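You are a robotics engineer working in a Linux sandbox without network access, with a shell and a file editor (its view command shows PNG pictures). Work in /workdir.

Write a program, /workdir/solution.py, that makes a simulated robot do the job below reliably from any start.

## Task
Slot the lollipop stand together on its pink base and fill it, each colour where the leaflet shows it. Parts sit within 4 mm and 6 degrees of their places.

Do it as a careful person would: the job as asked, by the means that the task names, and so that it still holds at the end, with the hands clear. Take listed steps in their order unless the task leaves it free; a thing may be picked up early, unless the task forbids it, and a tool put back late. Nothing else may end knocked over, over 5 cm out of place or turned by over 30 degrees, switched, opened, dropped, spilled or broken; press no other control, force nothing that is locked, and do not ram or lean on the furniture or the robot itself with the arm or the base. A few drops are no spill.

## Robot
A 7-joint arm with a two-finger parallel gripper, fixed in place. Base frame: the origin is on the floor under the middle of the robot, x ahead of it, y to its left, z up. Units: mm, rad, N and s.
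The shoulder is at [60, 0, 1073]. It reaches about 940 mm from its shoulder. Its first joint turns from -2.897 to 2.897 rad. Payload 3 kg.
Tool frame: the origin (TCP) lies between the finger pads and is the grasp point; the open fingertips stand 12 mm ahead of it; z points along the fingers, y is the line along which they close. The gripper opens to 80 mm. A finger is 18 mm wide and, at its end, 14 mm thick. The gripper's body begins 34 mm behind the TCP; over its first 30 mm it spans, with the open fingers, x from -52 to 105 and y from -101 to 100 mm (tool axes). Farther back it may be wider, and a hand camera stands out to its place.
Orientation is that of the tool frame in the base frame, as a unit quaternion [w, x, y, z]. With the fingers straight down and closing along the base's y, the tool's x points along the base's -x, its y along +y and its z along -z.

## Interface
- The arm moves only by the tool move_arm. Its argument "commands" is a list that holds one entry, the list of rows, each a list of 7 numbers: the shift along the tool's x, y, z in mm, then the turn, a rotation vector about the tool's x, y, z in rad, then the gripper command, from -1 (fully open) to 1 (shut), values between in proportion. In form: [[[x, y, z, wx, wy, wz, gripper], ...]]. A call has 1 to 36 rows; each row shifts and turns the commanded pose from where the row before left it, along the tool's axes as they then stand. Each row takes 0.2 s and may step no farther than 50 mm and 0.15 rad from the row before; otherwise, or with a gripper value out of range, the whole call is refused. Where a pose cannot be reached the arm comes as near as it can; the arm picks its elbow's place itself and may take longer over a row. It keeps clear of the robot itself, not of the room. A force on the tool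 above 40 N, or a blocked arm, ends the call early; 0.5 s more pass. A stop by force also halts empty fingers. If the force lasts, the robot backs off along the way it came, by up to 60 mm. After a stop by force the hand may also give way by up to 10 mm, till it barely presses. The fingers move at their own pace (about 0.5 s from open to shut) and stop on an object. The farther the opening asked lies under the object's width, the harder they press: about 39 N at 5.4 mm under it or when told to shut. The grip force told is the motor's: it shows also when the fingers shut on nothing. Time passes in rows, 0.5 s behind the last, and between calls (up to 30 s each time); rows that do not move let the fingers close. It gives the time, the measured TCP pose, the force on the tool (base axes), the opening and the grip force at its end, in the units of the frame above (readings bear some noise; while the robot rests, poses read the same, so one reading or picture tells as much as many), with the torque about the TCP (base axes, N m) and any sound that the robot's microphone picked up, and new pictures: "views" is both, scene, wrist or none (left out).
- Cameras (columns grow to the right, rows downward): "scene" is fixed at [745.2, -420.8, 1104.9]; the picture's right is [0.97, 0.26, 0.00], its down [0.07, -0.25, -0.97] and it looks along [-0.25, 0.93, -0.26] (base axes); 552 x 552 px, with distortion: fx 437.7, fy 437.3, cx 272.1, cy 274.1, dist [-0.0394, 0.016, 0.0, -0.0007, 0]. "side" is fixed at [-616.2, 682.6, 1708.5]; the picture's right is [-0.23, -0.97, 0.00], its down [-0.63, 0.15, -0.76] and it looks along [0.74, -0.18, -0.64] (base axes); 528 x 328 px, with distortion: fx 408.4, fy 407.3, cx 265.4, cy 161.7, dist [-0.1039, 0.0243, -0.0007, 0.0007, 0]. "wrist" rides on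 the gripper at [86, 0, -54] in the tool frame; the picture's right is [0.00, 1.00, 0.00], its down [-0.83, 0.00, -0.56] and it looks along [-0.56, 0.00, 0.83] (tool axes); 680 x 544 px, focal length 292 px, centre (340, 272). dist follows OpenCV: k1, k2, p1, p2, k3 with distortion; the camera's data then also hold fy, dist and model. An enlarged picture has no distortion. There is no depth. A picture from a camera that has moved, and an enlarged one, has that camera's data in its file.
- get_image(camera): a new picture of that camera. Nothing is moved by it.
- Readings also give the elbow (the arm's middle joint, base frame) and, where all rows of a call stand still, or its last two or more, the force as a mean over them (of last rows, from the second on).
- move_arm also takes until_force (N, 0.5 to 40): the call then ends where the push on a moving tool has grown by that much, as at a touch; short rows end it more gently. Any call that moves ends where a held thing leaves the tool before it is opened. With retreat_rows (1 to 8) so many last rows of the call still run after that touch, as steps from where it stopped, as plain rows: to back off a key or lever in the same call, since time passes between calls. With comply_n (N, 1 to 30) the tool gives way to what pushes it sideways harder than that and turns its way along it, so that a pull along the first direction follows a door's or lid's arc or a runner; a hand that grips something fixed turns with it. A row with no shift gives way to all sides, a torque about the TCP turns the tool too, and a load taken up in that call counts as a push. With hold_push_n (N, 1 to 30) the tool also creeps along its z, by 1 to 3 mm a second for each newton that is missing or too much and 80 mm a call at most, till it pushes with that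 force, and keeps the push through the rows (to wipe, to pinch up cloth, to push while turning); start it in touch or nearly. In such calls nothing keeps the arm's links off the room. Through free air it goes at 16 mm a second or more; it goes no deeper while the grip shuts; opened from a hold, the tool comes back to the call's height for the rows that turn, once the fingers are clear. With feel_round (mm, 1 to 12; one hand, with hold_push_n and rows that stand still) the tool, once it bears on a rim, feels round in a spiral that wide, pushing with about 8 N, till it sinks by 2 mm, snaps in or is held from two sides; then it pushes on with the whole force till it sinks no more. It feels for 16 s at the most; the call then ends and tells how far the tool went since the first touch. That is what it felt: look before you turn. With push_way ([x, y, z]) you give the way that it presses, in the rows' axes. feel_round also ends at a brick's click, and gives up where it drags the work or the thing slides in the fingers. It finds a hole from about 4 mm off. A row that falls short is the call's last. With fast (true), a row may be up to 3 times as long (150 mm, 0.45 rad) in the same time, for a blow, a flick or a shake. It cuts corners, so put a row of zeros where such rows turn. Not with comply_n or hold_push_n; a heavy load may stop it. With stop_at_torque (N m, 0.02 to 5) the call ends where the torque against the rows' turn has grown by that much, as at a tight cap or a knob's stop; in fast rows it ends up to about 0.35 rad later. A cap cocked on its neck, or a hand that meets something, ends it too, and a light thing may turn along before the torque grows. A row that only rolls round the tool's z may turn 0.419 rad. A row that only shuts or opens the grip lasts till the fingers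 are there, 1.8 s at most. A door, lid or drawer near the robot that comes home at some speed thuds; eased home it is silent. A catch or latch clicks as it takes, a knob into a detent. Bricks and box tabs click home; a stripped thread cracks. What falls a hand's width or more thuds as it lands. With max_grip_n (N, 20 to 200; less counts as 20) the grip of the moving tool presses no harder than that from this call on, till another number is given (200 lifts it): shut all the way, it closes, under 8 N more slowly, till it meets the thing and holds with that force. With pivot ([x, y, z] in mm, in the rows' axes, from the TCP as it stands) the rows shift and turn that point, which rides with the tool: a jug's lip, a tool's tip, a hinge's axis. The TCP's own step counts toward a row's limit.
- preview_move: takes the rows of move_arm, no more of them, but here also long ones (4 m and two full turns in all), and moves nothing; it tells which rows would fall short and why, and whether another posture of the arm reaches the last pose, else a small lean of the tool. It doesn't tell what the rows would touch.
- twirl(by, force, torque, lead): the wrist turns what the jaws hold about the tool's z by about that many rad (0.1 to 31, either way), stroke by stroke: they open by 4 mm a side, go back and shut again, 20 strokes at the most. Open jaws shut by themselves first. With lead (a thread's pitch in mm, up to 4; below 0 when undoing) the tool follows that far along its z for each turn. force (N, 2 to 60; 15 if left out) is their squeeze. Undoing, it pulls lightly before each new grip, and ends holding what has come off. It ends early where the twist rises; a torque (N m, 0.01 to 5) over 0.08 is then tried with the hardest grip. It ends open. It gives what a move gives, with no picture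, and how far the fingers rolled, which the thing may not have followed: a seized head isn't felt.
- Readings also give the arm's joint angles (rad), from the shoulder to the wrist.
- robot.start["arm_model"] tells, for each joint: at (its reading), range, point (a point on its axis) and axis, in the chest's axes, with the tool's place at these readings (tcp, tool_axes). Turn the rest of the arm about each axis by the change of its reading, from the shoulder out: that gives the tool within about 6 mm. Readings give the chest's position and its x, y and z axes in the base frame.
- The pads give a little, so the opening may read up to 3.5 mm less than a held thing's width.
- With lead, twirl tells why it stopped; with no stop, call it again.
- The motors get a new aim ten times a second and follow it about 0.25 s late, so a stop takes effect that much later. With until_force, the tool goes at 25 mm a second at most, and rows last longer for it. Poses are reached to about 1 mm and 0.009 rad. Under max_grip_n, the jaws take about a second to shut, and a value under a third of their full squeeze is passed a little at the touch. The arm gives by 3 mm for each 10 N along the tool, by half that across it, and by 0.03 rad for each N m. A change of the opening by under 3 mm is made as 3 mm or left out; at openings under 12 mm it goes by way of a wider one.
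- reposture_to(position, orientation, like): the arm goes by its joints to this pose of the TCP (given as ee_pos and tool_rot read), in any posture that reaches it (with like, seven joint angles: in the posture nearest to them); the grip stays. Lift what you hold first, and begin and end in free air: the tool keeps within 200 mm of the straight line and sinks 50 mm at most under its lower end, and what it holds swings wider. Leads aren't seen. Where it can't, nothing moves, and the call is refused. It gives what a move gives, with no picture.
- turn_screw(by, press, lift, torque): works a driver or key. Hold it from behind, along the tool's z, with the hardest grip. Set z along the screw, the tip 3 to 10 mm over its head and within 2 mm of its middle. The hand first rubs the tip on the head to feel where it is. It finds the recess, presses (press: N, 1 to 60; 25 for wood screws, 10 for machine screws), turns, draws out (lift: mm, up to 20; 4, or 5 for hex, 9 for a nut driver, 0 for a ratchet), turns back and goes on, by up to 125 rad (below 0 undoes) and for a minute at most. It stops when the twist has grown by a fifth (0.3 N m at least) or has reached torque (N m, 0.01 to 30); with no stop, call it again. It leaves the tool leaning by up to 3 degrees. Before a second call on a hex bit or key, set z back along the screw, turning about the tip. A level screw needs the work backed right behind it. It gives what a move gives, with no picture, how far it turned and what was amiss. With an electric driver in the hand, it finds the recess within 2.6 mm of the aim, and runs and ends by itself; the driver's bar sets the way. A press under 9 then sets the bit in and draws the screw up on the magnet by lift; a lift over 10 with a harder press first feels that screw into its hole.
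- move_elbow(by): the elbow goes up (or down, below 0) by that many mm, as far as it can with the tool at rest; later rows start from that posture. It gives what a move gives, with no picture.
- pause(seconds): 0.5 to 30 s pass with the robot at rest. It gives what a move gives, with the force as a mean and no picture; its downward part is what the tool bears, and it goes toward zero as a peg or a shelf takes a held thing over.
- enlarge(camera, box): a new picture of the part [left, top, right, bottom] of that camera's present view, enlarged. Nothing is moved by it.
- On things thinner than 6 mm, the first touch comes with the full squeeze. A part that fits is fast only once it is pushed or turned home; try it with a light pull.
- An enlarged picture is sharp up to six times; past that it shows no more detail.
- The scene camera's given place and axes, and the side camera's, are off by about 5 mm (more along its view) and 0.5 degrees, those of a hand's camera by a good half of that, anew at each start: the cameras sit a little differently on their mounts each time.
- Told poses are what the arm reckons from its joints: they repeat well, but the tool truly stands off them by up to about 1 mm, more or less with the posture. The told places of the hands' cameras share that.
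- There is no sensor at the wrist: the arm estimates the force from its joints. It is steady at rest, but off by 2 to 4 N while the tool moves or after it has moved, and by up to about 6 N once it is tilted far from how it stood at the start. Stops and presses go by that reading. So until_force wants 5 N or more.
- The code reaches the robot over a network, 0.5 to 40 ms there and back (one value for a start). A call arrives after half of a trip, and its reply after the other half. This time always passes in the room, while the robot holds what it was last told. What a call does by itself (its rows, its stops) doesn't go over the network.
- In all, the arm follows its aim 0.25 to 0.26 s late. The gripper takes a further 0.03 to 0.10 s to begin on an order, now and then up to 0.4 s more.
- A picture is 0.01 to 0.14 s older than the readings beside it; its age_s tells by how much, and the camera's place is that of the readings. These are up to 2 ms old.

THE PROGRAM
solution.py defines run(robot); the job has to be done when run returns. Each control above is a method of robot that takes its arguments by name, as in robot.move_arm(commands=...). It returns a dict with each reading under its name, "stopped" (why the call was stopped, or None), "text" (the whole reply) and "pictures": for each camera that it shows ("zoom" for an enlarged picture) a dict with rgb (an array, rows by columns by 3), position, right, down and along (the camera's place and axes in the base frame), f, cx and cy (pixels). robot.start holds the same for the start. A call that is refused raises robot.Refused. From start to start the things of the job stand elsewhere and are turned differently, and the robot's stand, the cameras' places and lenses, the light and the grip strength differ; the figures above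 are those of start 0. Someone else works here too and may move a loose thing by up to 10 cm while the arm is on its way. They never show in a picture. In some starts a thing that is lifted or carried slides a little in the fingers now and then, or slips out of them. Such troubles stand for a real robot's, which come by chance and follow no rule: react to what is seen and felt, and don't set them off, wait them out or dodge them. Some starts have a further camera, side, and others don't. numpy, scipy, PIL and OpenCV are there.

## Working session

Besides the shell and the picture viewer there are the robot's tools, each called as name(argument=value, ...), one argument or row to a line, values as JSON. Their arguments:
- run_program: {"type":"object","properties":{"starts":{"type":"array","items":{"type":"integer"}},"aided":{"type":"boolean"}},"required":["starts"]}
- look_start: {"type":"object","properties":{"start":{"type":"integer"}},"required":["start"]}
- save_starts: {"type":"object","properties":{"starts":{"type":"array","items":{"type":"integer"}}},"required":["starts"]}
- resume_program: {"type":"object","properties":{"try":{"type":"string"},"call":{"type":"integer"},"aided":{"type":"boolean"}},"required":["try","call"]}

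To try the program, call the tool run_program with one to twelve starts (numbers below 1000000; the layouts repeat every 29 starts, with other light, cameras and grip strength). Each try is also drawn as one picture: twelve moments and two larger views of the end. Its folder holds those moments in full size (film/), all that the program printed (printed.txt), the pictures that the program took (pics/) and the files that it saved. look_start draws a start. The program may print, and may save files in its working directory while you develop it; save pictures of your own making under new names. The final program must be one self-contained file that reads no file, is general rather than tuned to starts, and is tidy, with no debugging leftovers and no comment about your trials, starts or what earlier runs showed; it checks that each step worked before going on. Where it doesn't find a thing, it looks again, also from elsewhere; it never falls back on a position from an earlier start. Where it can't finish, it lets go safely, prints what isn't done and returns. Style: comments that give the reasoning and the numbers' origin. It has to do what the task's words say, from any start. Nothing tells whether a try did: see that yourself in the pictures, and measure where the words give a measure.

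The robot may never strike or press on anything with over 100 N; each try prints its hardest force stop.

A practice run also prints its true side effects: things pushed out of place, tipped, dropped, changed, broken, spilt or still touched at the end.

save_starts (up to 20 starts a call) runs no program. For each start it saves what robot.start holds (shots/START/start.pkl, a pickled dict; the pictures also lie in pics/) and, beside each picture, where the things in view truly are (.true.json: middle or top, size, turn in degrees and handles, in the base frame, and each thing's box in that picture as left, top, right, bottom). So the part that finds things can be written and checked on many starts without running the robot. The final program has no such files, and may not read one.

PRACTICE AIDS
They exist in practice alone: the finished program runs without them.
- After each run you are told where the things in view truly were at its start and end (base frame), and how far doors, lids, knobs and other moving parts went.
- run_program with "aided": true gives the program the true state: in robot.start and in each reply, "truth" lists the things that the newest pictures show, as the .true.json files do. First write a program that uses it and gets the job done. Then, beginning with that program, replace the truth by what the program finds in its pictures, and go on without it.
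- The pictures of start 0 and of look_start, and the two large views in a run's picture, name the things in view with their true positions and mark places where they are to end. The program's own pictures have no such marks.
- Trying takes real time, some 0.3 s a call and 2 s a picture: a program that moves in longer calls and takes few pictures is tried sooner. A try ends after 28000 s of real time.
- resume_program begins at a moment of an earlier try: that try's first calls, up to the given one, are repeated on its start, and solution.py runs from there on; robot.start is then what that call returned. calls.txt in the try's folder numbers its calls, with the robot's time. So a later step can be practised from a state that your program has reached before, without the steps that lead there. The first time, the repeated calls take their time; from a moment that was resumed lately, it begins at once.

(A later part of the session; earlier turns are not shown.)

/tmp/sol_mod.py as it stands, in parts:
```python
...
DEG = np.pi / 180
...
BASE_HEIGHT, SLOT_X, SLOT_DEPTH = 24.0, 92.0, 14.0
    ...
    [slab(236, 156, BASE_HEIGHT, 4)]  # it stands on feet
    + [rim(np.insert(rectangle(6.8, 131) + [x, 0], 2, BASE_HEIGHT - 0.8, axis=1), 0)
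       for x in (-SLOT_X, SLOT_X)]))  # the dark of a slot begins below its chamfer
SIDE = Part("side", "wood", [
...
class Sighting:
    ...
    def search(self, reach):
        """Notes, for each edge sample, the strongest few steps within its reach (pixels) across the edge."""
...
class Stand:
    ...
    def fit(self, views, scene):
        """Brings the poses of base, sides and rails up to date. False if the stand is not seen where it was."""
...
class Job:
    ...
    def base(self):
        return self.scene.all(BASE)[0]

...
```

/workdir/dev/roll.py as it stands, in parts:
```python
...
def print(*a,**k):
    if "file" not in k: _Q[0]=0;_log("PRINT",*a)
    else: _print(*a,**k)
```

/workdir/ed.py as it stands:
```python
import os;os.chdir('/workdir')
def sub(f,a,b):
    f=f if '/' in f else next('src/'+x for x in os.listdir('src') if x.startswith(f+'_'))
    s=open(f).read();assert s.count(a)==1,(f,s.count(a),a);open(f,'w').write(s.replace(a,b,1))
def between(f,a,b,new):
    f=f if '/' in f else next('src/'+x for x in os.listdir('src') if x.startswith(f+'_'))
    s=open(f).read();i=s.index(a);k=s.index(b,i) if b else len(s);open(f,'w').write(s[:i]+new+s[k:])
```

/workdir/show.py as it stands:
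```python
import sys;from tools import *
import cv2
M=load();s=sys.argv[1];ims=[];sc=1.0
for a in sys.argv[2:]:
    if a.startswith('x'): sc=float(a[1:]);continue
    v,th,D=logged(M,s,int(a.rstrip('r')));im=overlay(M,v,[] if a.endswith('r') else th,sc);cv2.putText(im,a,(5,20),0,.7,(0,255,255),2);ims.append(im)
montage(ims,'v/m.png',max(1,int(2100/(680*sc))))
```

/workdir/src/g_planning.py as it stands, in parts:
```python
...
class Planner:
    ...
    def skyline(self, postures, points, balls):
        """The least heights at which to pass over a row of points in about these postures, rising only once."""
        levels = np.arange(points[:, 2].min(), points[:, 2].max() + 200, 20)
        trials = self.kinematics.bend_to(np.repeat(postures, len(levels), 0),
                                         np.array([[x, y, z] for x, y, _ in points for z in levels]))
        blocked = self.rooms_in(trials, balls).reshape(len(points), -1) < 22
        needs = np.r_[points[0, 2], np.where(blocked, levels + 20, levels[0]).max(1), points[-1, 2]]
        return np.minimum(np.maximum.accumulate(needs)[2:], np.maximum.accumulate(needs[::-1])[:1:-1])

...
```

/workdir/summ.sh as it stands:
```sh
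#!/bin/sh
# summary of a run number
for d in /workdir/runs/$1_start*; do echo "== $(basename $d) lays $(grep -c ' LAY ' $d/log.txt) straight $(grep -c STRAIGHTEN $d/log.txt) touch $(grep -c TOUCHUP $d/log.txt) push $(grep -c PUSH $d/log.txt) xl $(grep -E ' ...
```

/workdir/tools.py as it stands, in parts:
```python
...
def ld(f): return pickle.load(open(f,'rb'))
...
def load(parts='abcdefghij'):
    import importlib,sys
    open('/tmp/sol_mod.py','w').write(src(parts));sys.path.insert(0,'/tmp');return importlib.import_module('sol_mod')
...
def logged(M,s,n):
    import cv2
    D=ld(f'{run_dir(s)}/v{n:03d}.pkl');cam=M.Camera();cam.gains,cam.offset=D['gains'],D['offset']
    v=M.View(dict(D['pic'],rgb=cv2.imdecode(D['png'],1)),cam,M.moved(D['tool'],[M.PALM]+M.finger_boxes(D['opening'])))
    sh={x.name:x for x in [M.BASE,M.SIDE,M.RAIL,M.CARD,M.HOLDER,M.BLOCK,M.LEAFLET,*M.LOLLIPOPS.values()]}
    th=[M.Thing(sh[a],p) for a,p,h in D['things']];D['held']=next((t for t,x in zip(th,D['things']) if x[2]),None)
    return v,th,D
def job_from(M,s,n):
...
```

```bash
cd /workdir && grep -n -B6 -A22 "INSPECT" runs/034_start79/log.txt | cut -c1-175 | head -48; python3 show.py 034_start79 154 155 156 x0.8
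```

```text
270-  756 c501     fit green  1 v [150] sup 0.75 col 0.99 n 40 d [-0.1  0.6 -6.4] [-1.2  0.1  0. ] err [-0.5 -0.1 -5. ] 5
271-  759 c503     fit green  1 v [151] sup 0.79 col 0.99 n 40 d [-0.4 -1.3  0.6] [ 0.2 -0.   0. ] err [-0.9 -1.5 -4.4] 5
272-  761 c505     stand v [152] share 0.93 n 468 d [-0.1  0.  -0.3] l[-0.1 -0.1 -0. ]t0 r[-0.1 -0.1 -0. ]t0 f[ 0.3  0.4 -0. ]t0 b[-0.3  0.4 -0.1]t0
273-  767 c510     stand v [153] share 0.95 n 874 d [-0.   0.  -0.1] l[-0.2 -0.2  0. ]t0 r[-0.   0.1 -0. ]t0 f[ 0.2  0.3 -0. ]t0 b[-0.3  0.6  0. ]t0
274-  767 c510     fit green  1 v [153] sup 0.88 col 1.00 n 40 d [ 2.2  0.2 -2.3] [-0.4  2.4 -0.2] err [ 0.9 -0.8 -6.5] 5
275-  767 c510 TOUCHED [0.7 7.2] (5,)
276:  767 c510 INSPECT
277-  784 c521     stand v [154, 155, 156] share 0.95 n 3329 d [0.2 0.8 0.3] l[ 0.1 -0.  -0. ]t0 r[-0.1 -0.  -0. ]t0 f[0.1 0.3 0. ]t0 b[-0.1  0.4  0.1]t0
278-  784 c521     fit card 1 v [154, 155, 156] sup 0.90 col 0.70 n 619 d [-0.4  0.2 -0.6] [-0.  -0.7  0.1] err [ 1.3 -0.3  1.2] 0
279-  784 c521     fit yellow 1 v [154, 155, 156] sup 0.74 col 0.80 n 136 d [ 2.7  2.5 -0.6] [ 2.3  3.6 -0.3] err [ 1.1 -0.8  1.8] 7
280-  784 c521     fit red lo 1 v [154, 155, 156] sup 0.74 col 0.88 n 134 d [ 1.1  1.5 -1.1] [-1.1 -1.3  0.1] err [ 1.3 -0.6  1.1] 5
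281-  784 c521     fit green  1 v [154, 155, 156] sup 0.78 col 0.91 n 135 d [0.2 0.3 6.2] [ 2.3 -1.1 -0. ] err [ 1.4 -0.2  0.1] 5
282-  784 c521     fit green  1 v [154, 155, 156] sup 0.80 col 0.90 n 134 d [0.2 1.5 0. ] [ 1.6  0.  -0.1] err [ 0.3 -0.1  1.9] 5
283-  784 c521     fit yellow 1 v [154, 155, 156] sup 0.10 col 0.92 n 135 d [-1.3 -2.5 -1. ] [ 5.6 -3.3 -0.1] err [-77.3 -16.9 -43.9] 7
284-  784 c521   NOT SITTING yellow lollipop in the front rail
285-  784 c521 PRINT Trying again: the yellow lollipop in the front rail does not sit right
286-  784 c521 LOOK AGAIN
287-  806 c533     stand v [154, 155, 156, 157, 158, 159] share 0.95 n 6505 d [0.1 0.8 0.3] l[ 0. -0.  0.]t0 r[-0.1 -0.   0. ]t0 f[0.2 0.3 0.1]t0 b[-0.1  0.4  0.1]t0
288-  806 c533     fit leafle 1 v [154, 155, 156, 157, 158, 159] sup 1.00 col 1.00 n 441 d [-0.1  0.2  1. ] [-0.2  0.1 -0.1] err [-0.5 -0.9  0.9] 0
289-  806 c533     fit panel  1 v [154, 155, 156, 157, 158, 159] sup 0.96 col 0.85 n 736 d [-0.   1.2 -1.7] [ 0.3  0.4 -0.1] err
290-  806 c533     fit drille 1 v [154, 155, 156, 157, 158, 159] sup 0.94 col 0.96 n 957 d [ 0.2 -0.  -0.4] [-0.  -0.1 -0.1] err [ 0.6 -1.1 -0.1] 0
291-  806 c533     fit yellow 1 v [154, 155, 156, 157, 158, 159] sup 0.21 col 0.81 n 264 d [ 1.2 -0.1 -0.1] [-1.2  1.8 -0. ] err [-73.8 -13.2 -43. ] 7
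292-  806 c533     fit yellow 1 v [154, 155, 156, 157, 158, 159] sup 0.19 col 0.84 n 256 d [-0.1 -1.3 -1.3] [ 3.1 -0.9 -0. ] err [-76.7 -17.  -46.5] 7
293-  806 c533   NOT SITTING yellow lollipop in the front rail
294-  806 c533 found 15 missing [] cpu 103
295-  806 c533 TOUCHUP yellow lollipop in the back rail [5.3 5.4] (7,)
296-  821 c538     fit yellow 1 v [160] sup 0.50 col 0.86 n 32 d [-0.5 -0.  -0.3] [-0. -0.  0.] err [ 0.4 -0.8  1.6] 7
297-  821 c538     fit yellow 1 v [160] sup 0.38 col 1.00 n 39 d [ -1.9  -3.6 -11.7] [ 4.1 -1.1 -0.3] err [-1.2 -5.2 -9.9] 7
298-  824 c540     fit yellow 1 v [161] sup 0.00 col 0.00 n 0 d [0. 0. 0.] [-0. -0.  0.] err [ 0.4 -0.8  1.6] 7
--
334-  938 c605     fit yellow 1 v [175] sup 0.53 col 1.00 n 40 d [-1.2 -2.4  1.9] [ 0.2 -0.3 -0.2] err [-0.4 -3.5 -7.2] 7
335-  938 c605     fit yellow 1 v [175] sup 0.60 col 0.97 n 40 d [-0.5 -1.2  3.3] [ 1.2 -0.9 -0.1] err [ 0.2 -2.5 -5.7] 7
336-  940 c607     stand v [176] share 0.85 n 437 d [-0.8  0.6 -0.5] l[-0.2 -0.1 -0. ]t0 r[ 0. -0. -0.]t0 f[0. 0. 0.]t0 b[-0.2  0.3 -0. ]t0
337-  946 c612     stand v [177] share 0.87 n 799 d [-0.5  0.3 -0.2] l[-0.1 -0.1 -0. ]t0 r[ 0.  -0.1 -0. ]t0 f[-0.1  0.3 -0. ]t0 b[-0.4  0.3  0. ]t0
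338-  946 c612     fit yellow 1 v [177] sup 0.75 col 1.00 n 40 d [-2.7  3.4 -5.2] [-3.7 -2.4  0.4] err [ -0.5  -0.5 -11.4] 5
339-  946 c612   NOT SITTING yellow lollipop in the back rail
340:  946 c612 INSPECT
341-  972 c627     stand v [178, 179, 180] share 0.95 n 3431 d [-0.2  0.7 -0.1] l[ 0.1 -0.   0. ]t0 r[-0.1 -0.  -0. ]t0 f[0.  0.3 0. ]t0 b[-0.1  0.4  0. ]t0
342-  972 c627     fit card 1 v [178, 179, 180] sup 0.89 col 0.70 n 619 d [ 0.1 -0.2  0.4] [ 0.  -0.1 -0. ] err [ 1.  -0.3  1.1] 0
343-  972 c627     fit yellow 1 v [178, 179, 180] sup 0.42 col 0.84 n 129 d [1.2 1.2 2.3] [-1.   2.5 -0.1] err [ 1.8  1.4 -9.1] 5
344-  972 c627     fit red lo 1 v [178, 179, 180] sup 0.72 col 0.86 n 138 d [ 0.4 -0.3  0.1] [-0.3 -0.4  0. ] err [ 1.2 -0.7  0.7] 5
345-  972 c627     fit green  1 v [178, 179, 180] sup 0.77 col 0.93 n 131 d [ 0.4  0.2 -0. ] [ 0.3 -0.4  0. ] err [ 1.3 -0.  -0.3] 5
346-  972 c627     fit green  1 v [178, 179, 180] sup 0.61 col 0.94 n 133 d [-0.5 -0.1  1.9] [-0.2 -1.1  0.1] err [-0.7 -0.1  3.4] 5
347-  972 c627     fit red lo 1 v [178, 179, 180] sup 0.64 col 0.97 n 129 d [ 0.9  1.4 -0.4] [-1.   0.6 -0. ] err [1.7 0.4 1.2] 5
348-  972 c627 TOUCHED [1.1 9.8] (5,)
349-  972 c627 TAKE yellow lollipop [777.   -1.5 754.2] cost 1.7 gap 40 rise 50 z [ 5.2 -2.8 -8.1] cpu 116
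350-  982 c631     fit yellow 1 v [181] sup 0.91 col 0.92 n 74 d [-2.6  3.7  1.2] [0.1 0.3 0.2] err [-0.8  0.3  1.6] 81
351-  982 c631     fit yellow 1 v [181] sup 0.91 col 0.93 n 74 d [0.  0.  0.9] [0.  0.1 0. ] err [-0.8  0.3  1.4] 81
```

View /workdir/v/m.png

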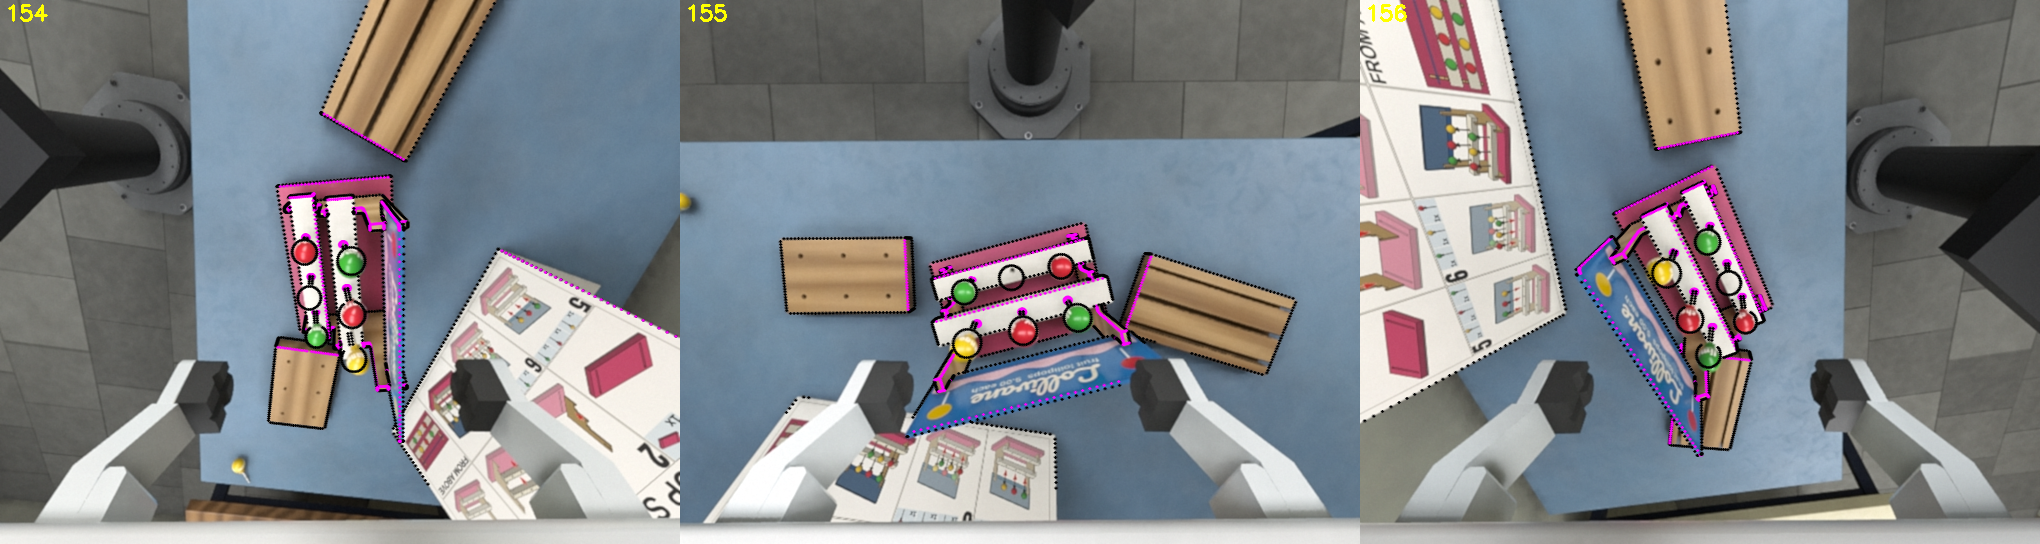

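```bash
cd /workdir && sed -i 's/trials = self.kinematics.bend_to/bent = self.kinematics.bend_to/' src/g_planning.py && grep -n -B8 -A10 "bent = self" src/g_planning.py
```

```text
279-        ends = spread_over(self.kinematics.forward(postures)[0], balls)[0]
280-        counts = 2 + norm(np.diff(ends, axis=0), axis=2).max(1) // 10
281-        moves = [np.linspace(a, b, int(count)) for a, b, count in zip(postures, postures[1:], counts)]
282-        return self.rooms_in(np.vstack(moves), balls)
283-
284-    def skyline(self, postures, points, balls):
285-        """The least heights at which to pass over a row of points in about these postures, rising only once."""
286-        levels = np.arange(points[:, 2].min(), points[:, 2].max() + 200, 20)
287:        bent = self.kinematics.bend_to(np.repeat(postures, len(levels), 0),
288-                                         np.array([[x, y, z] for x, y, _ in points for z in levels]))
289-        blocked = self.rooms_in(trials, balls).reshape(len(points), -1) < 22
290-        needs = np.r_[points[0, 2], np.where(blocked, levels + 20, levels[0]).max(1), points[-1, 2]]
291-        return np.minimum(np.maximum.accumulate(needs)[2:], np.maximum.accumulate(needs[::-1])[:1:-1])
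292-
293-    def route(self, start, goal, balls, laden):
294-        """Legs, each of postures, from start to goal: straight up, round the shoulder as low as is clear, and down."""
295-        bend_to, shoulder = self.kinematics.bend_to, self.kinematics.shoulder
296-        ends = self.kinematics.forward([start, goal])[0][:, :3, 3]
297-        count = 2 + int(max(np.abs(goal - start).max() / 0.4, laden * norm(ends[1] - ends[0]) / 40))
```

```bash
cd /workdir && sed -i '288s/^  //; 289s/trials/bent/' src/g_planning.py && sed -n 286,290p src/g_planning.py && grep -n trials src/*.py; python3 dev/lint.py && ./mk.sh && echo built
```

```text
        levels = np.arange(points[:, 2].min(), points[:, 2].max() + 200, 20)
        bent = self.kinematics.bend_to(np.repeat(postures, len(levels), 0),
                                       np.array([[x, y, z] for x, y, _ in points for z in levels]))
        blocked = self.rooms_in(bent, balls).reshape(len(points), -1) < 22
        needs = np.r_[points[0, 2], np.where(blocked, levels + 20, levels[0]).max(1), points[-1, 2]]
unused {'rim'}
unknown attr set()
long [] lines 2064
built
```

run_program(
  starts=[1004,1013,1014,1015],
  aided=true,
)

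```text
start 1004: the program ran to its end; ended at 803 s after 582 calls; force stops 0; side effects: none; picture: runs/045_start1004/film.png
truly, at the start (base frame, mm): stand base middle [561.0, 358.0, 752.0], turned 90.0 degrees; stepped side middle [579.0, 665.0, 833.0], turned -89.0 degrees; stepped side middle [625.0, 586.0, 833.0], turned 91.0 degrees; drilled rail middle [424.0, 629.0, 751.0], turned 86.0 degrees; drilled rail middle [423.0, 389.0, 751.0], turned -87.0 degrees; header card middle [536.0, 623.0, 792.0], turned -89.0 degrees; red lollipop middle [724.0, -67.0, 748.0], turned 140.0 degrees; yellow lollipop middle [748.0, 201.0, 748.0], turned 30.0 degrees; green lollipop middle [430.0, 2.0, 748.0], turned 5.0 degrees; green lollipop middle [396.0, 224.0, 748.0], turned -33.0 degrees; red lollipop middle [468.0, 97.0, 748.0], turned -177.0 degrees; yellow lollipop middle [491.0, 209.0, 748.0], turned -64.0 degrees; panel holder middle [580.0, 625.0, 753.0], turned -89.0 degrees
truly, at the end (base frame, mm): stand base middle [561.0, 358.0, 752.0], turned 90.0 degrees; stepped side middle [561.0, 451.0, 837.0], turned 0.0 degrees; stepped side middle [562.0, 267.0, 837.0], turned 0.0 degrees; drilled rail middle [568.0, 359.0, 841.0], turned 90.0 degrees; drilled rail middle [519.0, 358.0, 796.0], turned -90.0 degrees; header card middle [610.0, 359.0, 934.0], turned -90.0 degrees; red lollipop middle [571.0, 358.0, 881.0], turned 81.0 degrees; yellow lollipop middle [572.0, 302.0, 881.0], turned 75.0 degrees; green lollipop middle [565.0, 414.0, 881.0], turned 86.0 degrees; green lollipop middle [523.0, 304.0, 836.0], turned 160.0 degrees; red lollipop middle [522.0, 414.0, 836.0], turned 66.0 degrees; yellow lollipop middle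 [522.0, 358.0, 836.0], turned 114.0 degrees; drilled block middle [560.0, 100.0, 754.0], turned -90.0 degrees
Trying again: the left side does not go in
t 802.7 calls 582 pics 175 cpu 75

start 1013: the program ran to its end; ended at 840 s after 591 calls; force stops 0; side effects: none; picture: runs/045_start1013/film.png
truly, at the start (base frame, mm): stand base middle [528.0, 554.0, 752.0], turned -128.0 degrees; stepped side middle [294.0, 715.0, 833.0], turned -43.0 degrees; stepped side middle [383.0, 692.0, 833.0], turned 137.0 degrees; drilled rail middle [226.0, 510.0, 751.0], turned 147.0 degrees; drilled rail middle [461.0, 289.0, 751.0], turned 132.0 degrees; header card middle [293.0, 655.0, 792.0], turned -43.0 degrees; red lollipop middle [584.0, 167.0, 749.0], turned 109.0 degrees; yellow lollipop middle [659.0, 393.0, 748.0], turned 149.0 degrees; green lollipop middle [627.0, 451.0, 748.0], turned -176.0 degrees; green lollipop middle [812.0, 146.0, 748.0], turned -140.0 degrees; red lollipop middle [561.0, 400.0, 748.0], turned 136.0 degrees; yellow lollipop middle [662.0, 157.0, 748.0], turned -170.0 degrees; drilled block middle [679.0, 255.0, 754.0], turned -45.0 degrees
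truly, at the end (base frame, mm): stand base middle [528.0, 554.0, 752.0], turned -128.0 degrees; stepped side middle [472.0, 482.0, 837.0], turned 142.0 degrees; stepped side middle [584.0, 628.0, 837.0], turned 142.0 degrees; drilled rail middle [523.0, 559.0, 841.0], turned 52.0 degrees; drilled rail middle [561.0, 530.0, 796.0], turned 52.0 degrees; header card middle [490.0, 583.0, 934.0], turned -128.0 degrees; red lollipop middle [525.0, 488.0, 836.0], turned -47.0 degrees; yellow lollipop middle [560.0, 532.0, 836.0], turned -170.0 degrees; green lollipop middle [491.0, 513.0, 881.0], turned -165.0 degrees; green lollipop middle [594.0, 576.0, 836.0], turned -163.0 degrees; red lollipop middle [521.0, 562.0, 881.0], turned -132.0 degrees; yellow lollipop middle [555.0, 606.0, 881.0], turned -17.0 degrees; drilled block middle [679.0, 255.0, 754.0], turned -45.0 degrees
Trying again: the red lollipop is not where it was
t 839.9 calls 591 pics 180 cpu 90

start 1014: the program ran to its end; ended at 781 s after 535 calls; force stops 0; side effects: none; picture: runs/045_start1014/film.png
truly, at the start (base frame, mm): stand base middle [524.0, 568.0, 752.0], turned -137.0 degrees; stepped side middle [323.0, 743.0, 833.0], turned -22.0 degrees; stepped side middle [414.0, 754.0, 833.0], turned 158.0 degrees; drilled rail middle [223.0, 633.0, 751.0], turned 126.0 degrees; drilled rail middle [352.0, 371.0, 751.0], turned -45.0 degrees; header card middle [344.0, 687.0, 792.0], turned -22.0 degrees; red lollipop middle [666.0, 141.0, 748.0], turned 109.0 degrees; yellow lollipop middle [545.0, 399.0, 748.0], turned -62.0 degrees; green lollipop middle [537.0, 280.0, 748.0], turned 4.0 degrees; green lollipop middle [772.0, 235.0, 748.0], turned -39.0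 degrees; red lollipop middle [498.0, 259.0, 748.0], turned -65.0 degrees; yellow lollipop middle [555.0, 236.0, 748.0], turned -61.0 degrees; drilled block middle [643.0, 290.0, 754.0], turned -45.0 degrees
truly, at the end (base frame, mm): stand base middle [524.0, 568.0, 752.0], turned -137.0 degrees; stepped side middle [457.0, 506.0, 837.0], turned 134.0 degrees; stepped side middle [590.0, 632.0, 837.0], turned 133.0 degrees; drilled rail middle [519.0, 574.0, 841.0], turned 43.0 degrees; drilled rail middle [552.0, 539.0, 796.0], turned -136.0 degrees; header card middle [490.0, 603.0, 934.0], turned 43.0 degrees; red lollipop middle [516.0, 576.0, 881.0], turned -151.0 degrees; yellow lollipop middle [550.0, 541.0, 836.0], turned 179.0 degrees; green lollipop middle [477.0, 538.0, 881.0], turned -141.0 degrees; green lollipop middle [591.0, 580.0, 836.0], turned -170.0 degrees; red lollipop middle [510.0, 503.0, 836.0], turned -174.0 degrees; yellow lollipop middle [559.0, 616.0, 881.0], turned 131.0 degrees; leaflet middle [863.0, 406.0, 873.0], turned -36.0 degrees; drilled block middle [643.0, 290.0, 754.0], turned -45.0 degrees
Trying again: the rail has slipped out
Trying again: the rail has slipped out
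Trying again: the card has slid in the fingers
t 781.4 calls 535 pics 163 cpu 94

start 1015: the program ran to its end; ended at 791 s after 575 calls; force stops 0; side effects: none; picture: runs/045_start1015/film.png
truly, at the start (base frame, mm): stand base middle [500.0, 665.0, 752.0], turned -141.0 degrees; stepped side middle [228.0, 791.0, 833.0], turned -31.0 degrees; stepped side middle [319.0, 787.0, 833.0], turned 149.0 degrees; drilled rail middle [182.0, 617.0, 751.0], turned -21.0 degrees; drilled rail middle [372.0, 390.0, 751.0], turned 115.0 degrees; header card middle [240.0, 732.0, 792.0], turned -31.0 degrees; red lollipop middle [503.0, 304.0, 748.0], turned -5.0 degrees; yellow lollipop middle [703.0, 412.0, 748.0], turned -129.0 degrees; green lollipop middle [438.0, 459.0, 748.0], turned -178.0 degrees; green lollipop middle [580.0, 202.0, 748.0], turned -98.0 degrees; red lollipop middle [597.0, 572.0, 748.0], turned 46.0 degrees; yellow lollipop middle [527.0, 427.0, 748.0], turned 100.0 degrees; drilled block middle [608.0, 326.0, 754.0], turned -45.0 degrees
truly, at the end (base frame, mm): stand base middle [501.0, 665.0, 752.0], turned -141.0 degrees; stepped side middle [428.0, 608.0, 837.0], turned 129.0 degrees; stepped side middle [572.0, 723.0, 837.0], turned 129.0 degrees; drilled rail middle [496.0, 671.0, 841.0], turned -141.0 degrees; drilled rail middle [526.0, 633.0, 796.0], turned 39.0 degrees; header card middle [471.0, 703.0, 934.0], turned 38.0 degrees; red lollipop middle [495.0, 674.0, 881.0], turned -173.0 degrees; yellow lollipop middle [525.0, 636.0, 836.0], turned -179.0 degrees; green lollipop middle [450.0, 638.0, 881.0], turned 179.0 degrees; green lollipop middle [568.0, 670.0, 836.0], turned -176.0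 degrees; red lollipop middle [481.0, 601.0, 836.0], turned 164.0 degrees; yellow lollipop middle [538.0, 708.0, 881.0], turned -157.0 degrees; drilled block middle [608.0, 326.0, 754.0], turned -45.0 degrees; leaflet middle [874.0, 514.0, 873.0], turned -51.0 degrees
Trying again: the stand is not where it was
t 790.6 calls 575 pics 178 cpu 76
```

```bash
cd /workdir && ./summ.sh 045; grep -E "TOUCH(UP|ED)" runs/045_*/log.txt; grep -B42 "PRINT Trying again: the left side" runs/045_start1004/log.txt | grep -v "stand v" | cut -c1-190; grep -B10 -A4 "PRINT Trying again: the stand" runs/045_start1015/log.txt | cut -c1-190
```

```text
== 045_start1004 lays 1 straight 1 touch 2 push 0 xl 2 surveys 2  [ste 0, ste 0, dri 0, dri 0, hea 0, red 5, yel 5, gre 5, gre 5, red 5, yel 5,]
== 045_start1013 lays 3 straight 1 touch 2 push 0 xl 0 surveys 2  [ste 0, ste 0, dri 0, dri 0, hea 0, red 5, yel 4, gre 4, gre 5, red 5, yel 5,]
== 045_start1014 lays 0 straight 0 touch 1 push 0 xl 0 surveys 4  [ste 0, ste 0, dri 0, dri 0, hea 0, red 5, yel 5, gre 5, gre 5, red 5, yel 5,]
== 045_start1015 lays 4 straight 0 touch 3 push 0 xl 2 surveys 2  [ste 0, ste 0, dri 0, dri 0, hea 0, red 5, yel 5, gre 5, gre 5, red 3, yel 5,]
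runs/045_start1004/log.txt:  727 c536 TOUCHUP green lollipop in the back rail [-5.7 -5.8] (7,)
runs/045_start1004/log.txt:  743 c545 TOUCHED [ 0.9 -5.8] (5,)
runs/045_start1004/log.txt:  743 c545 TOUCHUP red lollipop in the back rail [-5.8  6. ] (7,)
runs/045_start1004/log.txt:  781 c569 TOUCHED [1.8 6. ] (5,)
runs/045_start1013/log.txt:  742 c532 TOUCHUP yellow lollipop in the back rail [-5.8  6. ] (7,)
runs/045_start1013/log.txt:  780 c556 TOUCHED [-0.9  6.2] (5,)
runs/045_start1013/log.txt:  780 c556 TOUCHUP green lollipop in the back rail [-5.3 -3.1] (6,)
runs/045_start1013/log.txt:  818 c579 TOUCHED [ 0.6 -3.8] (4,)
runs/045_start1014/log.txt:  744 c512 TOUCHUP red lollipop in the back rail [4.3 6.9] (6,)
runs/045_start1014/log.txt:  767 c525 TOUCHED [-0.9  4.6] (5,)
runs/045_start1015/log.txt:  726 c534 TOUCHUP yellow lollipop in the back rail [3.  6.6] (6,)
runs/045_start1015/log.txt:  750 c547 TOUCHED [-0.   6.7] (5,)
runs/045_start1015/log.txt:  750 c547 TOUCHUP green lollipop in the back rail [2.7 5.9] (5,)
runs/045_start1015/log.txt:  764 c557 TOUCHED [-0.7  5.3] (5,)
runs/045_start1015/log.txt:  764 c557 TOUCHUP green lollipop in the front rail [2.7 5.6] (5,)
runs/045_start1015/log.txt:  777 c566 TOUCHED [-0.1  5.5] (5,)
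  108 c59  SEAT left side
  117 c65      held side v 20 sup 0.99 first 0.99/1 slid [ 0.1  0.3 -0. ] [-0.   0.1 -0. ] err [-0.3 -0.8  0.8] 0 op 32.8
  119 c67      held side v 21 sup 1.00 first 1.00/1 slid [-0.1 -0.   0. ] [-0.  -0.1  0. ] err [-0.4 -0.8  0.3] 0 op 32.8
  120 c68    hover 0.0 [-0.5  0.3 18.1] [-0.5  0.3 18.2] F [-0.6 -0.5  4.6]
  122 c69     ! move_arm stopped in row 7: TOUCH {} [-2.4, -0.4, 3.9] 32.8
  122 c70      held side v 22 sup 1.00 first 1.00/1 slid [0.4 0.1 0.2] [-0.1  0.2 -0. ] err [-0.1 -0.6  0.5] 0 op 32.8
  122 c70    lower [ 1.3  0.2 14.7] [ 1.1  0.2 14.7] F [ 0.4 -2.4  3.9]
  124 c73      held side v 23 sup 1.00 first 1.00/1 slid [-0.2 -0.  -0.3] [-0.  -0.1 -0. ] err [-0.4 -0.1  0.3] 0 op 32.8
  125 c75      held side v 24 sup 1.00 first 1.00/1 slid [0.1 0.1 0.2] [ 0. -0. -0.] err [-0.2 -0.5  0.4] 0 op 32.8
  128 c78    hover 1.5 [ 1.7 -0.  17.9] [ 2.9 -0.  17.5] F [-0.5  1.6  0.2]
  129 c79     ! move_arm stopped in row 6: TOUCH {} [-1.6, 1.7, 1.6] 32.8
  129 c80      held side v 25 sup 0.99 first 0.99/1 slid [ 0.1 -0.1 -0.1] [-0.1  0.1 -0. ] err [-0.  -0.6 -0.2] 0 op 32.8
  129 c80    lower [ 1.2  0.2 15.1] [ 2.3  0.2 14.8] F [-1.7 -1.6  1.6]
  131 c83      held side v 26 sup 1.00 first 1.00/1 slid [0.1 0.2 0.1] [ 0.   0.1 -0. ] err [-0.7 -0.6  0.5] 0 op 32.8
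  132 c84    hover -1.5 [-1.2  0.1 18.2] [-1.4  0.1 18.3] F [0.8 2.  1.5]
  134 c85     ! move_arm stopped in row 6: TOUCH {} [-2.0, 0.5, 3.9] 32.8
  134 c86      held side v 27 sup 0.95 first 0.95/1 slid [-0.2 -0.1 -0.1] [-0.  -0.1  0. ] err [-0.2 -0.3  0.6] 0 op 32.8
  134 c86    lower [-5.6  0.2 14.7] [-5.8  0.2 14.6] F [-0.5 -2.   3.9]
  136 c89      held side v 28 sup 0.91 first 0.91/1 slid [0.1 0.2 0. ] [-0.   0.1 -0. ] err [-0.2 -0.2 -0.2] 0 op 32.8
  136 c89    hover 3.0 [ 3.   0.2 17.9] [ 2.8  0.2 18.1] F [-1.5  2.7  0.5]
  138 c90     ! move_arm stopped in row 5: TOUCH {} [-1.3, 2.5, 3.8] 32.8
  138 c91      held side v 29 sup 1.00 first 1.00/1 slid [-0.  -0.5 -0.2] [ 0.  0. -0.] err [0.1 0.  0.8] 0 op 32.8
  138 c91    lower [ 3.   0.3 14.7] [ 2.9  0.3 14.6] F [-2.5 -1.3  3.8]
  140 c94      held side v 30 sup 1.00 first 1.00/1 slid [0.2 0.5 0.2] [0. 0. 0.] err [-0.8 -0.7 -0.1] 0 op 32.8
  141 c96      held side v 31 sup 1.00 first 1.00/1 slid [-0.2 -0.3 -0.2] [-0. -0.  0.] err [-0.6 -1.  -0.2] 0 op 32.8
  142 c97    hover -3.0 [-3.   0.3 17.7] [-3.3  0.3 17.8] F [-1.2  1.2  1.1]
  144 c98     ! move_arm stopped in row 6: TOUCH {} [-0.5, 1.4, 5.5] 32.8
  144 c99      held side v 32 sup 1.00 first 1.00/1 slid [-0.3  0.3 -0.1] [-0.  0. -0.] err [-0.  -0.4 -0.3] 0 op 32.8
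  144 c99    lower [ 1.1  0.4 14.7] [ 1.   0.4 14.5] F [-1.4 -0.5  5.5]
  146 c101 PRINT Trying again: the left side does not go in
  222 c144    ! move_arm stopped in row 7: TOUCH {} [-0.4, 0.4, 1.9] 32.5
  222 c145     held side v 42 sup 0.89 first 0.89/1 slid [-0.1  0.  -0.1] [ 0.1  0.2 -0. ] err [-0.5 -1.   0.3] 0 op 32.5
  222 c145     stand v [42] share 1.00 n 81 d [-1.1  0.8 -0.3] l[-0. -0. -0.]t0
  222 c145   lower [ 7.6 -0.6 14.1] [ 6.3 -0.6 14.4] F [-0.1  0.6  1.9]
  224 c148     held side v 43 sup 0.99 first 0.99/1 slid [-0.2  0.1  0.1] [ 0.  -0.1 -0. ] err [-0.3 -1.5  0.8] 0 op 32.5
  224 c148     stand v [43] share 1.00 n 46 d [-1.1  0.9 -0.4] l[-0. -0.  0.]t0
  225 c149   hover 3.0 [-3.8  0.1 17.6] [-2.9  0.1 17.8] F [-1.3 -0.3  0.2]
  226 c150    ! move_arm stopped in row 6: TOUCH {} [-1.2, 0.4, 2.7] 32.5
  226 c151     held side v 44 sup 0.99 first 0.99/1 slid [ 0.  -0.1 -0. ] [-0.   0.1  0. ] err [-0.6 -0.5  1.1] 0 op 32.5
  226 c151     stand v [44] share 0.00 n 14 d [-0. -0. -0.] l[-0. -0. -0.]t0
  226 c151 PRINT Trying again: the stand is not where it was
  237 c159     held side v 45 sup 0.97 first 0.97/1 slid [-0.1  0.3 -0.1] [-0.1  0.   0. ] err [ 0.3 -1.1  0.1] 0 op 32.5
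  245 c162    ! move_arm stopped in row 10: TOUCH {} [-1.2, 1.2, 1.6] 32.5
  246 c163 RELEASE [-1.3  1.2  1.4]
  250 c166 LOOK AGAIN
```

```bash
cd /workdir && grep -B42 "PRINT Trying again: the left side" runs/045_start1004/log.txt | grep "stand v" | cut -c1-100;  grep -B34 "PRINT Trying again: the stand" runs/045_start1015/log.txt | grep -v "held side" | head -22 | cut -c1-150; python3 - <<'EOF'
import sys; sys.path.insert(0,'/workdir')
from tools import *
np.set_printoptions(precision=2,suppress=True,linewidth=200)
for s,r in (('045_start1004',range(20,33)),('045_start1015',range(35,45))):
  for n in r:
    D=ld(f'/workdir/runs/{s}/v{n:03d}.pkl'); print(n,D['tool'][:3,3],D['posture'])
EOF
```

```text
  117 c65      stand v [20] share 1.00 n 103 d [ 0.   0.2 -0.5]
  119 c67      stand v [21] share 0.98 n 64 d [-4.2  0.1 -0.7]
  122 c70      stand v [22] share 0.98 n 65 d [-5.3  0.1 -0.9]
  124 c73      stand v [23] share 1.00 n 102 d [ 0.4  0.1 -0.7]
  125 c75      stand v [24] share 1.00 n 70 d [ 0.6  0.2 -0.7]
  129 c80      stand v [25] share 1.00 n 47 d [ 0.9  0.1 -0.9]
  131 c83      stand v [26] share 0.98 n 67 d [-3.7  0.  -0.9]
  134 c86      stand v [27] share 1.00 n 101 d [ 0.3 -0.1 -0.8]
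  136 c89      stand v [28] share 1.00 n 63 d [ 0.6 -0.  -1. ]
  138 c91      stand v [29] share 1.00 n 34 d [ 0.5  0.1 -0.7]
  140 c94      stand v [30] share 0.99 n 67 d [-4.6 -0.1 -0.8]
  141 c96      stand v [31] share 1.00 n 102 d [ 0.2 -0.  -0.8]
  144 c99      stand v [32] share 0.98 n 64 d [-4.2  0.  -0.6]
  192 c115     fit side 1 v [33] sup 0.98 col 1.00 n 364 d [-0.4 -0.   0.1] [0.1 0.  0.1] err [ 0.6 -0.8  1.3] 0
  197 c119 SEAT right side
  205 c125     stand v [35] share 1.00 n 37 d [-1.6  0.5 -0.7] l[-0. -0. -0.]t0
  207 c127     stand v [36] share 0.98 n 48 d [ 2.4  0.3 -0.5] l[ 0.  0. -0.]t0
  208 c128   hover 0.0 [-0.9 -0.1 18. ] [-0.5 -0.1 17.7] F [-1.6  1.1  0. ]
  210 c129    ! move_arm stopped in row 7: TOUCH {} [-1.3, 0.6, 2.3] 32.5
  210 c130     stand v [37] share 0.98 n 47 d [ 3.2  0.3 -0.5] l[-0. -0. -0.]t0
  210 c130   lower [-1.5 -0.1 14.7] [-1.1 -0.1 14.5] F [-0.6  1.3  2.3]
  212 c133     stand v [38] share 0.98 n 42 d [ 4.3  1.1 -0.2] l[0. 0. 0.]t0
  213 c134   hover 1.5 [-1.8 -0.2 17.2] [-2.1 -0.2 17.8] F [-1.1  1.   1.4]
  214 c135    ! move_arm stopped in row 7: TOUCH {} [-0.5, 1.8, 3.5] 32.5
  214 c136     stand v [39] share 0.98 n 48 d [ 3.3  0.5 -0.5] l[0. 0. 0.]t0
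  214 c136   lower [-1.4 -0.6 14.6] [-1.  -0.6 14.4] F [0.7 1.7 3.5]
  216 c139     stand v [40] share 0.99 n 80 d [-1.1  0.9 -0.3] l[0. 0. 0.]t0
  218 c141     stand v [41] share 0.98 n 42 d [ 4.8  0.1 -0.7] l[-0. -0. -0.]t0
  220 c143   hover -1.5 [ 1.9 -0.1 17.4] [ 1.4 -0.1 18.4] F [-1.   0.3  0.5]
  222 c144    ! move_arm stopped in row 7: TOUCH {} [-0.4, 0.4, 1.9] 32.5
  222 c145     stand v [42] share 1.00 n 81 d [-1.1  0.8 -0.3] l[-0. -0. -0.]t0
  222 c145   lower [ 7.6 -0.6 14.1] [ 6.3 -0.6 14.4] F [-0.1  0.6  1.9]
  224 c148     stand v [43] share 1.00 n 46 d [-1.1  0.9 -0.4] l[-0. -0.  0.]t0
  225 c149   hover 3.0 [-3.8  0.1 17.6] [-2.9  0.1 17.8] F [-1.3 -0.3  0.2]
  226 c150    ! move_arm stopped in row 6: TOUCH {} [-1.2, 0.4, 2.7] 32.5
20 [608.3 451.3 960. ] [ 0.53  0.54  0.16  1.64  0.12  0.84 -1.  ]
21 [608.2 451.2 917.5] [ 0.53  0.6   0.16  1.66  0.12  0.76 -1.01]
22 [608.7 455.  913.9] [ 0.53  0.62  0.16  1.65  0.11  0.76 -1.  ]
23 [607.4 454.4 916.3] [ 0.53  0.61  0.16  1.65  0.11  0.76 -1.  ]
24 [607.8 449.  916.5] [ 0.53  0.6   0.15  1.66  0.11  0.76 -0.99]
25 [608.9 449.1 913.8] [ 0.53  0.61  0.16  1.66  0.11  0.76 -0.99]
26 [608.2 452.1 916.8] [ 0.52  0.6   0.16  1.66  0.11  0.76 -1.  ]
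27 [608.7 456.2 913.8] [ 0.53  0.62  0.16  1.64  0.11  0.76 -1.  ]
28 [608.8 447.3 917.1] [ 0.51  0.6   0.17  1.67  0.11  0.75 -1.01]
29 [608.7 447.7 913.8] [ 0.51  0.6   0.17  1.67  0.11  0.75 -1.01]
30 [608.3 453.1 917.2] [ 0.52  0.61  0.17  1.65  0.1   0.76 -1.  ]
31 [608.2 458.6 917. ] [ 0.53  0.62  0.17  1.64  0.1   0.76 -0.99]
32 [609.1 454.  913.6] [ 0.52  0.62  0.17  1.65  0.1   0.76 -1.  ]
35 [545.6 758.5 966.2] [ 1.12  1.16 -0.22  0.73 -0.07  0.68  0.46]
36 [542.5 758.5 924.4] [ 1.12  1.2  -0.22  0.76 -0.08  0.61  0.48]
37 [544.6 760.7 921.8] [ 1.11  1.24 -0.22  0.69 -0.07  0.64  0.48]
38 [544.9 760.4 925. ] [ 1.11  1.24 -0.21  0.68 -0.07  0.65  0.47]
39 [545.9 760.9 921.8] [ 1.11  1.26 -0.21  0.65 -0.07  0.67  0.47]
40 [547.6 762.6 925.9] [ 1.1   1.27 -0.2   0.63 -0.07  0.66  0.46]
41 [544.2 759.9 925.3] [ 1.11  1.22 -0.21  0.73 -0.07  0.62  0.47]
42 [548.2 762.6 922.2] [ 1.1   1.29 -0.2   0.6  -0.07  0.67  0.46]
43 [540.6 757.2 925.6] [ 1.13  1.18 -0.23  0.8  -0.09  0.58  0.5 ]
44 [539.3 756.4 921.8] [ 1.14  1.18 -0.23  0.82 -0.09  0.57  0.51]
```

```bash
cd /workdir && cat cr.py | head -20; python3 cr.py 045_start1004:20:0,0,680,400,1 045_start1004:21:0,0,680,400,1 045_start1015:35:0,0,680,400,1 045_start1015:36:0,0,680,400,1
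```

```text
import sys;from tools import *
import cv2
M=load();ims=[]
for a in sys.argv[1:]:
    p=a.split(':');v,th,D=logged(M,p[0],int(p[1].rstrip('rh')))
    x0,y0,x1,y1,sc=map(float,p[2].split(',')) if len(p)>2 else (0,0,999,999,1)
    im=overlay(M,v,[] if p[1][-1]=='r' else [D['held']] if p[1][-1]=='h' else th,sc)[int(y0*sc):int(y1*sc),int(x0*sc):int(x1*sc)].copy();cv2.putText(im,p[0]+':'+p[1],(5,20),0,.7,(0,255,255),2);ims.append(im)
h=max(i.shape[0] for i in ims);cv2.imwrite('v/m.png',np.hstack([np.pad(i,((0,h-i.shape[0]),(0,4),(0,0))) for i in ims]))
```

View /workdir/v/m.png

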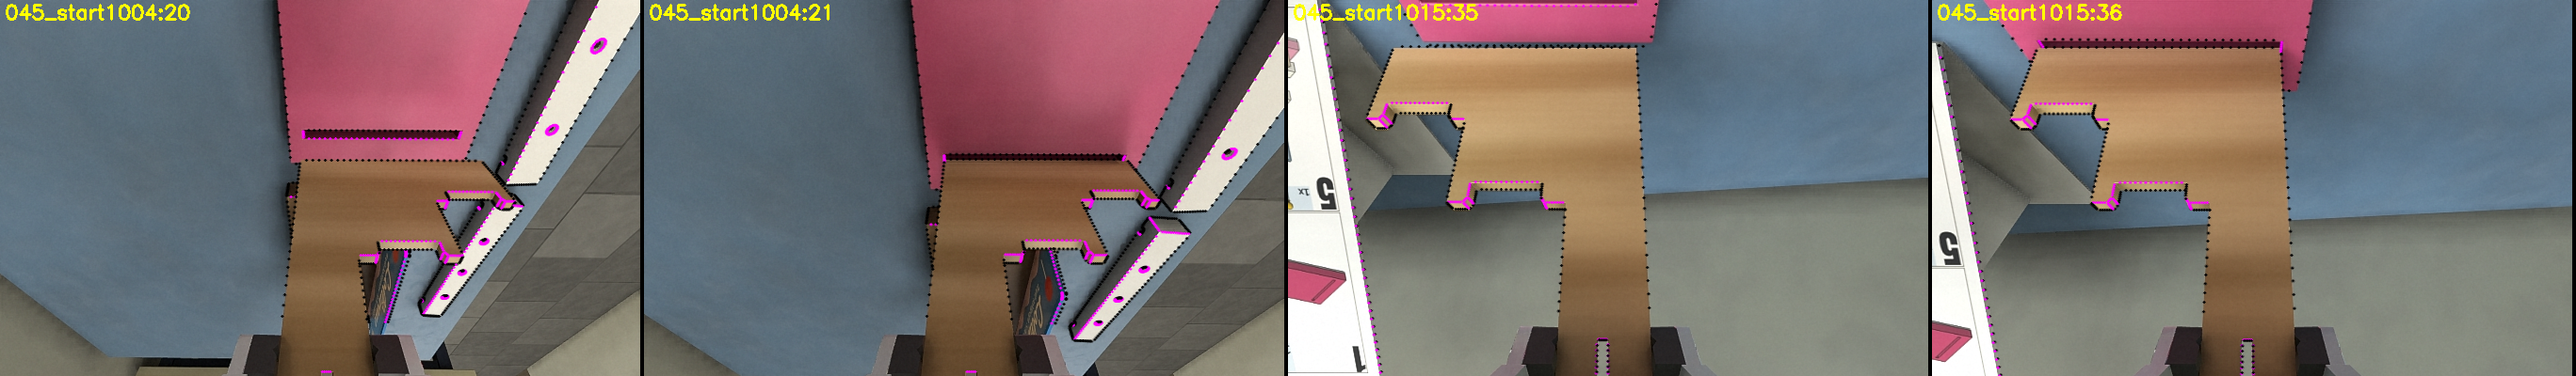

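```bash
cd /workdir && cat > dev/jumps.py <<'EOF'
import glob,re,sys,numpy as np,collections
def seats(runs):
  for run in runs:
    for f in sorted(glob.glob(f'/workdir/runs/{run}_start*/log.txt')):
        cur=None
        for l in open(f):
            if ' SEAT ' in l: cur=(f.split('/')[-2],l.split('SEAT ')[1].strip(),[])
            elif cur and re.search('RELEASE|PRINT',l): yield cur; cur=None
            elif cur and 'stand v' in l:
                g=re.search(r'v \[(\d+)\] share (\S+) n (\d+) d \[(.*?)\]',l); cur[2].append((int(g[1]),int(g[3]),np.array(g[4].split(),float)))
if __name__=='__main__':
    D=collections.defaultdict(list)
    for s,name,fs in seats(sys.argv[1:]):
        if len(fs)>1: D['lolli' if 'lolli' in name else name.split()[-1]].append((round(float(max(np.abs(d-fs[0][2]).max() for _,_,d in fs)),1),s[:3]+s[9:],fs[0][1]))
    for k,v in D.items(): print(k,len(v),np.percentile([x[0] for x in v],[50,90]),sorted(v)[-7:],'least n',sorted(x[2] for x in v)[:8])
EOF
python3 dev/jumps.py '03?' '04[0-35]'
```

```text
side 146 [0.5  0.85] [(3.2, '0451015', 35), (4.0, '034116', 73), (4.4, '0367', 114), (5.1, '04220', 116), (5.3, '0451004', 103), (6.0, '03241', 116), (6.4, '0451015', 37)] least n [35, 37, 73, 102, 103, 103, 103, 103]
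rail 129 [0.5 0.9] [(1.1, '03718', 473), (1.1, '04380', 244), (1.2, '03820', 255), (1.3, '03211', 670), (1.3, '03818', 248), (1.4, '03345', 234), (2.2, '0423', 358)] least n [210, 215, 217, 219, 224, 225, 228, 228]
card 45 [0.4 0.7] [(0.6, '04353', 1188), (0.7, '03222', 1227), (0.7, '03241', 1211), (0.7, '03479', 1208), (0.7, '0451013', 1222), (0.8, '0451014', 1182), (1.0, '03235', 1049)] least n [1049, 1176, 1182, 1182, 1183, 1185, 1186, 1188]
lolli 258 [0.4 0.7] [(0.9, '03246', 469), (0.9, '03391', 545), (0.9, '03479', 884), (0.9, '043101', 410), (1.0, '03243', 394), (1.1, '043120', 443), (1.3, '03479', 363)] least n [235, 239, 246, 254, 259, 266, 272, 275]
```

```bash
cd /workdir && cat > dev/t_jump.py <<'EOF'
import sys; sys.path[:0]=['/workdir','/workdir/dev']
from tools import *
from jumps import seats
M=load()
from sol_mod import *
np.set_printoptions(precision=1,suppress=True,linewidth=200)
out=[]
for s,name,fs in seats(['03?','04[0-35]']):
    if 'side' not in name or len(fs)<2: continue
    try: j,v,D=job_from(M,s,fs[0][0])
    except Exception as e: continue
    xs=[];ns=[]
    for n,_,_ in fs:
        v,th,D=logged(M,s,n); j.held.pose=D['tool']@j.hold if D['held'] is None else D['held'].pose
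        ok=j.stand.fit([v],j.scene)
        xs.append(((j.base.pose-j.stand.rest)[:3,3]@j.stand.rest[:3,0]) if ok else np.nan)
    xs=np.array(xs); out.append(np.nanmax(np.abs(xs-xs[0])))
    if not out[-1]<1.3 or np.isnan(xs).any(): print(s,name,[f[0] for f in fs][:1],xs)
print(len(out),np.percentile(out,[50,90]))
EOF
cat > /tmp/e2.py <<'EOF'
import sys; sys.path.insert(0,'/workdir')
from ed import *
sub('c','''BASE_HEIGHT - 0.8, axis=1), 0)
       for x in (-SLOT_X, SLOT_X)]))  # the dark of a slot begins below its chamfer''','''BASE_HEIGHT - 0.8, axis=1), 90 * DEG)
       for x in (-SLOT_X, SLOT_X)]))  # a slot is pink inside too, and shows as a dark patch that lies below its chamfer''')
EOF
OMP_NUM_THREADS=1 python3 dev/t_jump.py; python3 /tmp/e2.py; echo AFTER; OMP_NUM_THREADS=1 python3 dev/t_jump.py
```

```text
032_start30 left side [26] [ 0.2 -3.2  0.6]
032_start41 left side [30] [ 0.1 -4.  -5.9  0.4  0.7  0.5]
033_start67 left side [36] [-0.8  0.5  0.8]
034_start116 right side [36] [0.5 3.7 4.5 0.  0.3 0.2]
036_start7 left side [50] [ 0.4 -3.1 -4.   0.8  1.   1. ]
042_start20 left side [14] [-0.  -3.1 -3.5 -5.1 -4.5  0.3  1.1]
045_start1004 left side [20] [ 0.   0.  -5.3  0.4  0.6  1.2 -3.7  0.3  0.6  0.4 -4.6  0.2 -4.2]
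045_start1015 right side [35] [-2.2  1.8  2.6  3.7  2.7 -1.7  4.2 -1.7 -1.6  nan]
045_start1015 right side [52] [-1.7  1.4 -1.4]
146 [0.4 0.9]
AFTER
033_start67 left side [36] [-0.8 -1.6  0.8]
042_start20 left side [14] [-0.   0.5 -3.5  0.6  0.6  0.3  1.1]
043_start99 left side [28] [ 0.7 -2.1  0.4]
045_start1013 left side [38] [ 0.2 -1.7 -0. ]
045_start1015 left side [28] [ 0.1 -1.6  1.3]
045_start1015 right side [35] [-2.2 -1.7 -1.6 -1.8 -1.6 -1.7 -1.9 -1.7 -1.6  nan]
146 [0.4 0.8]
```

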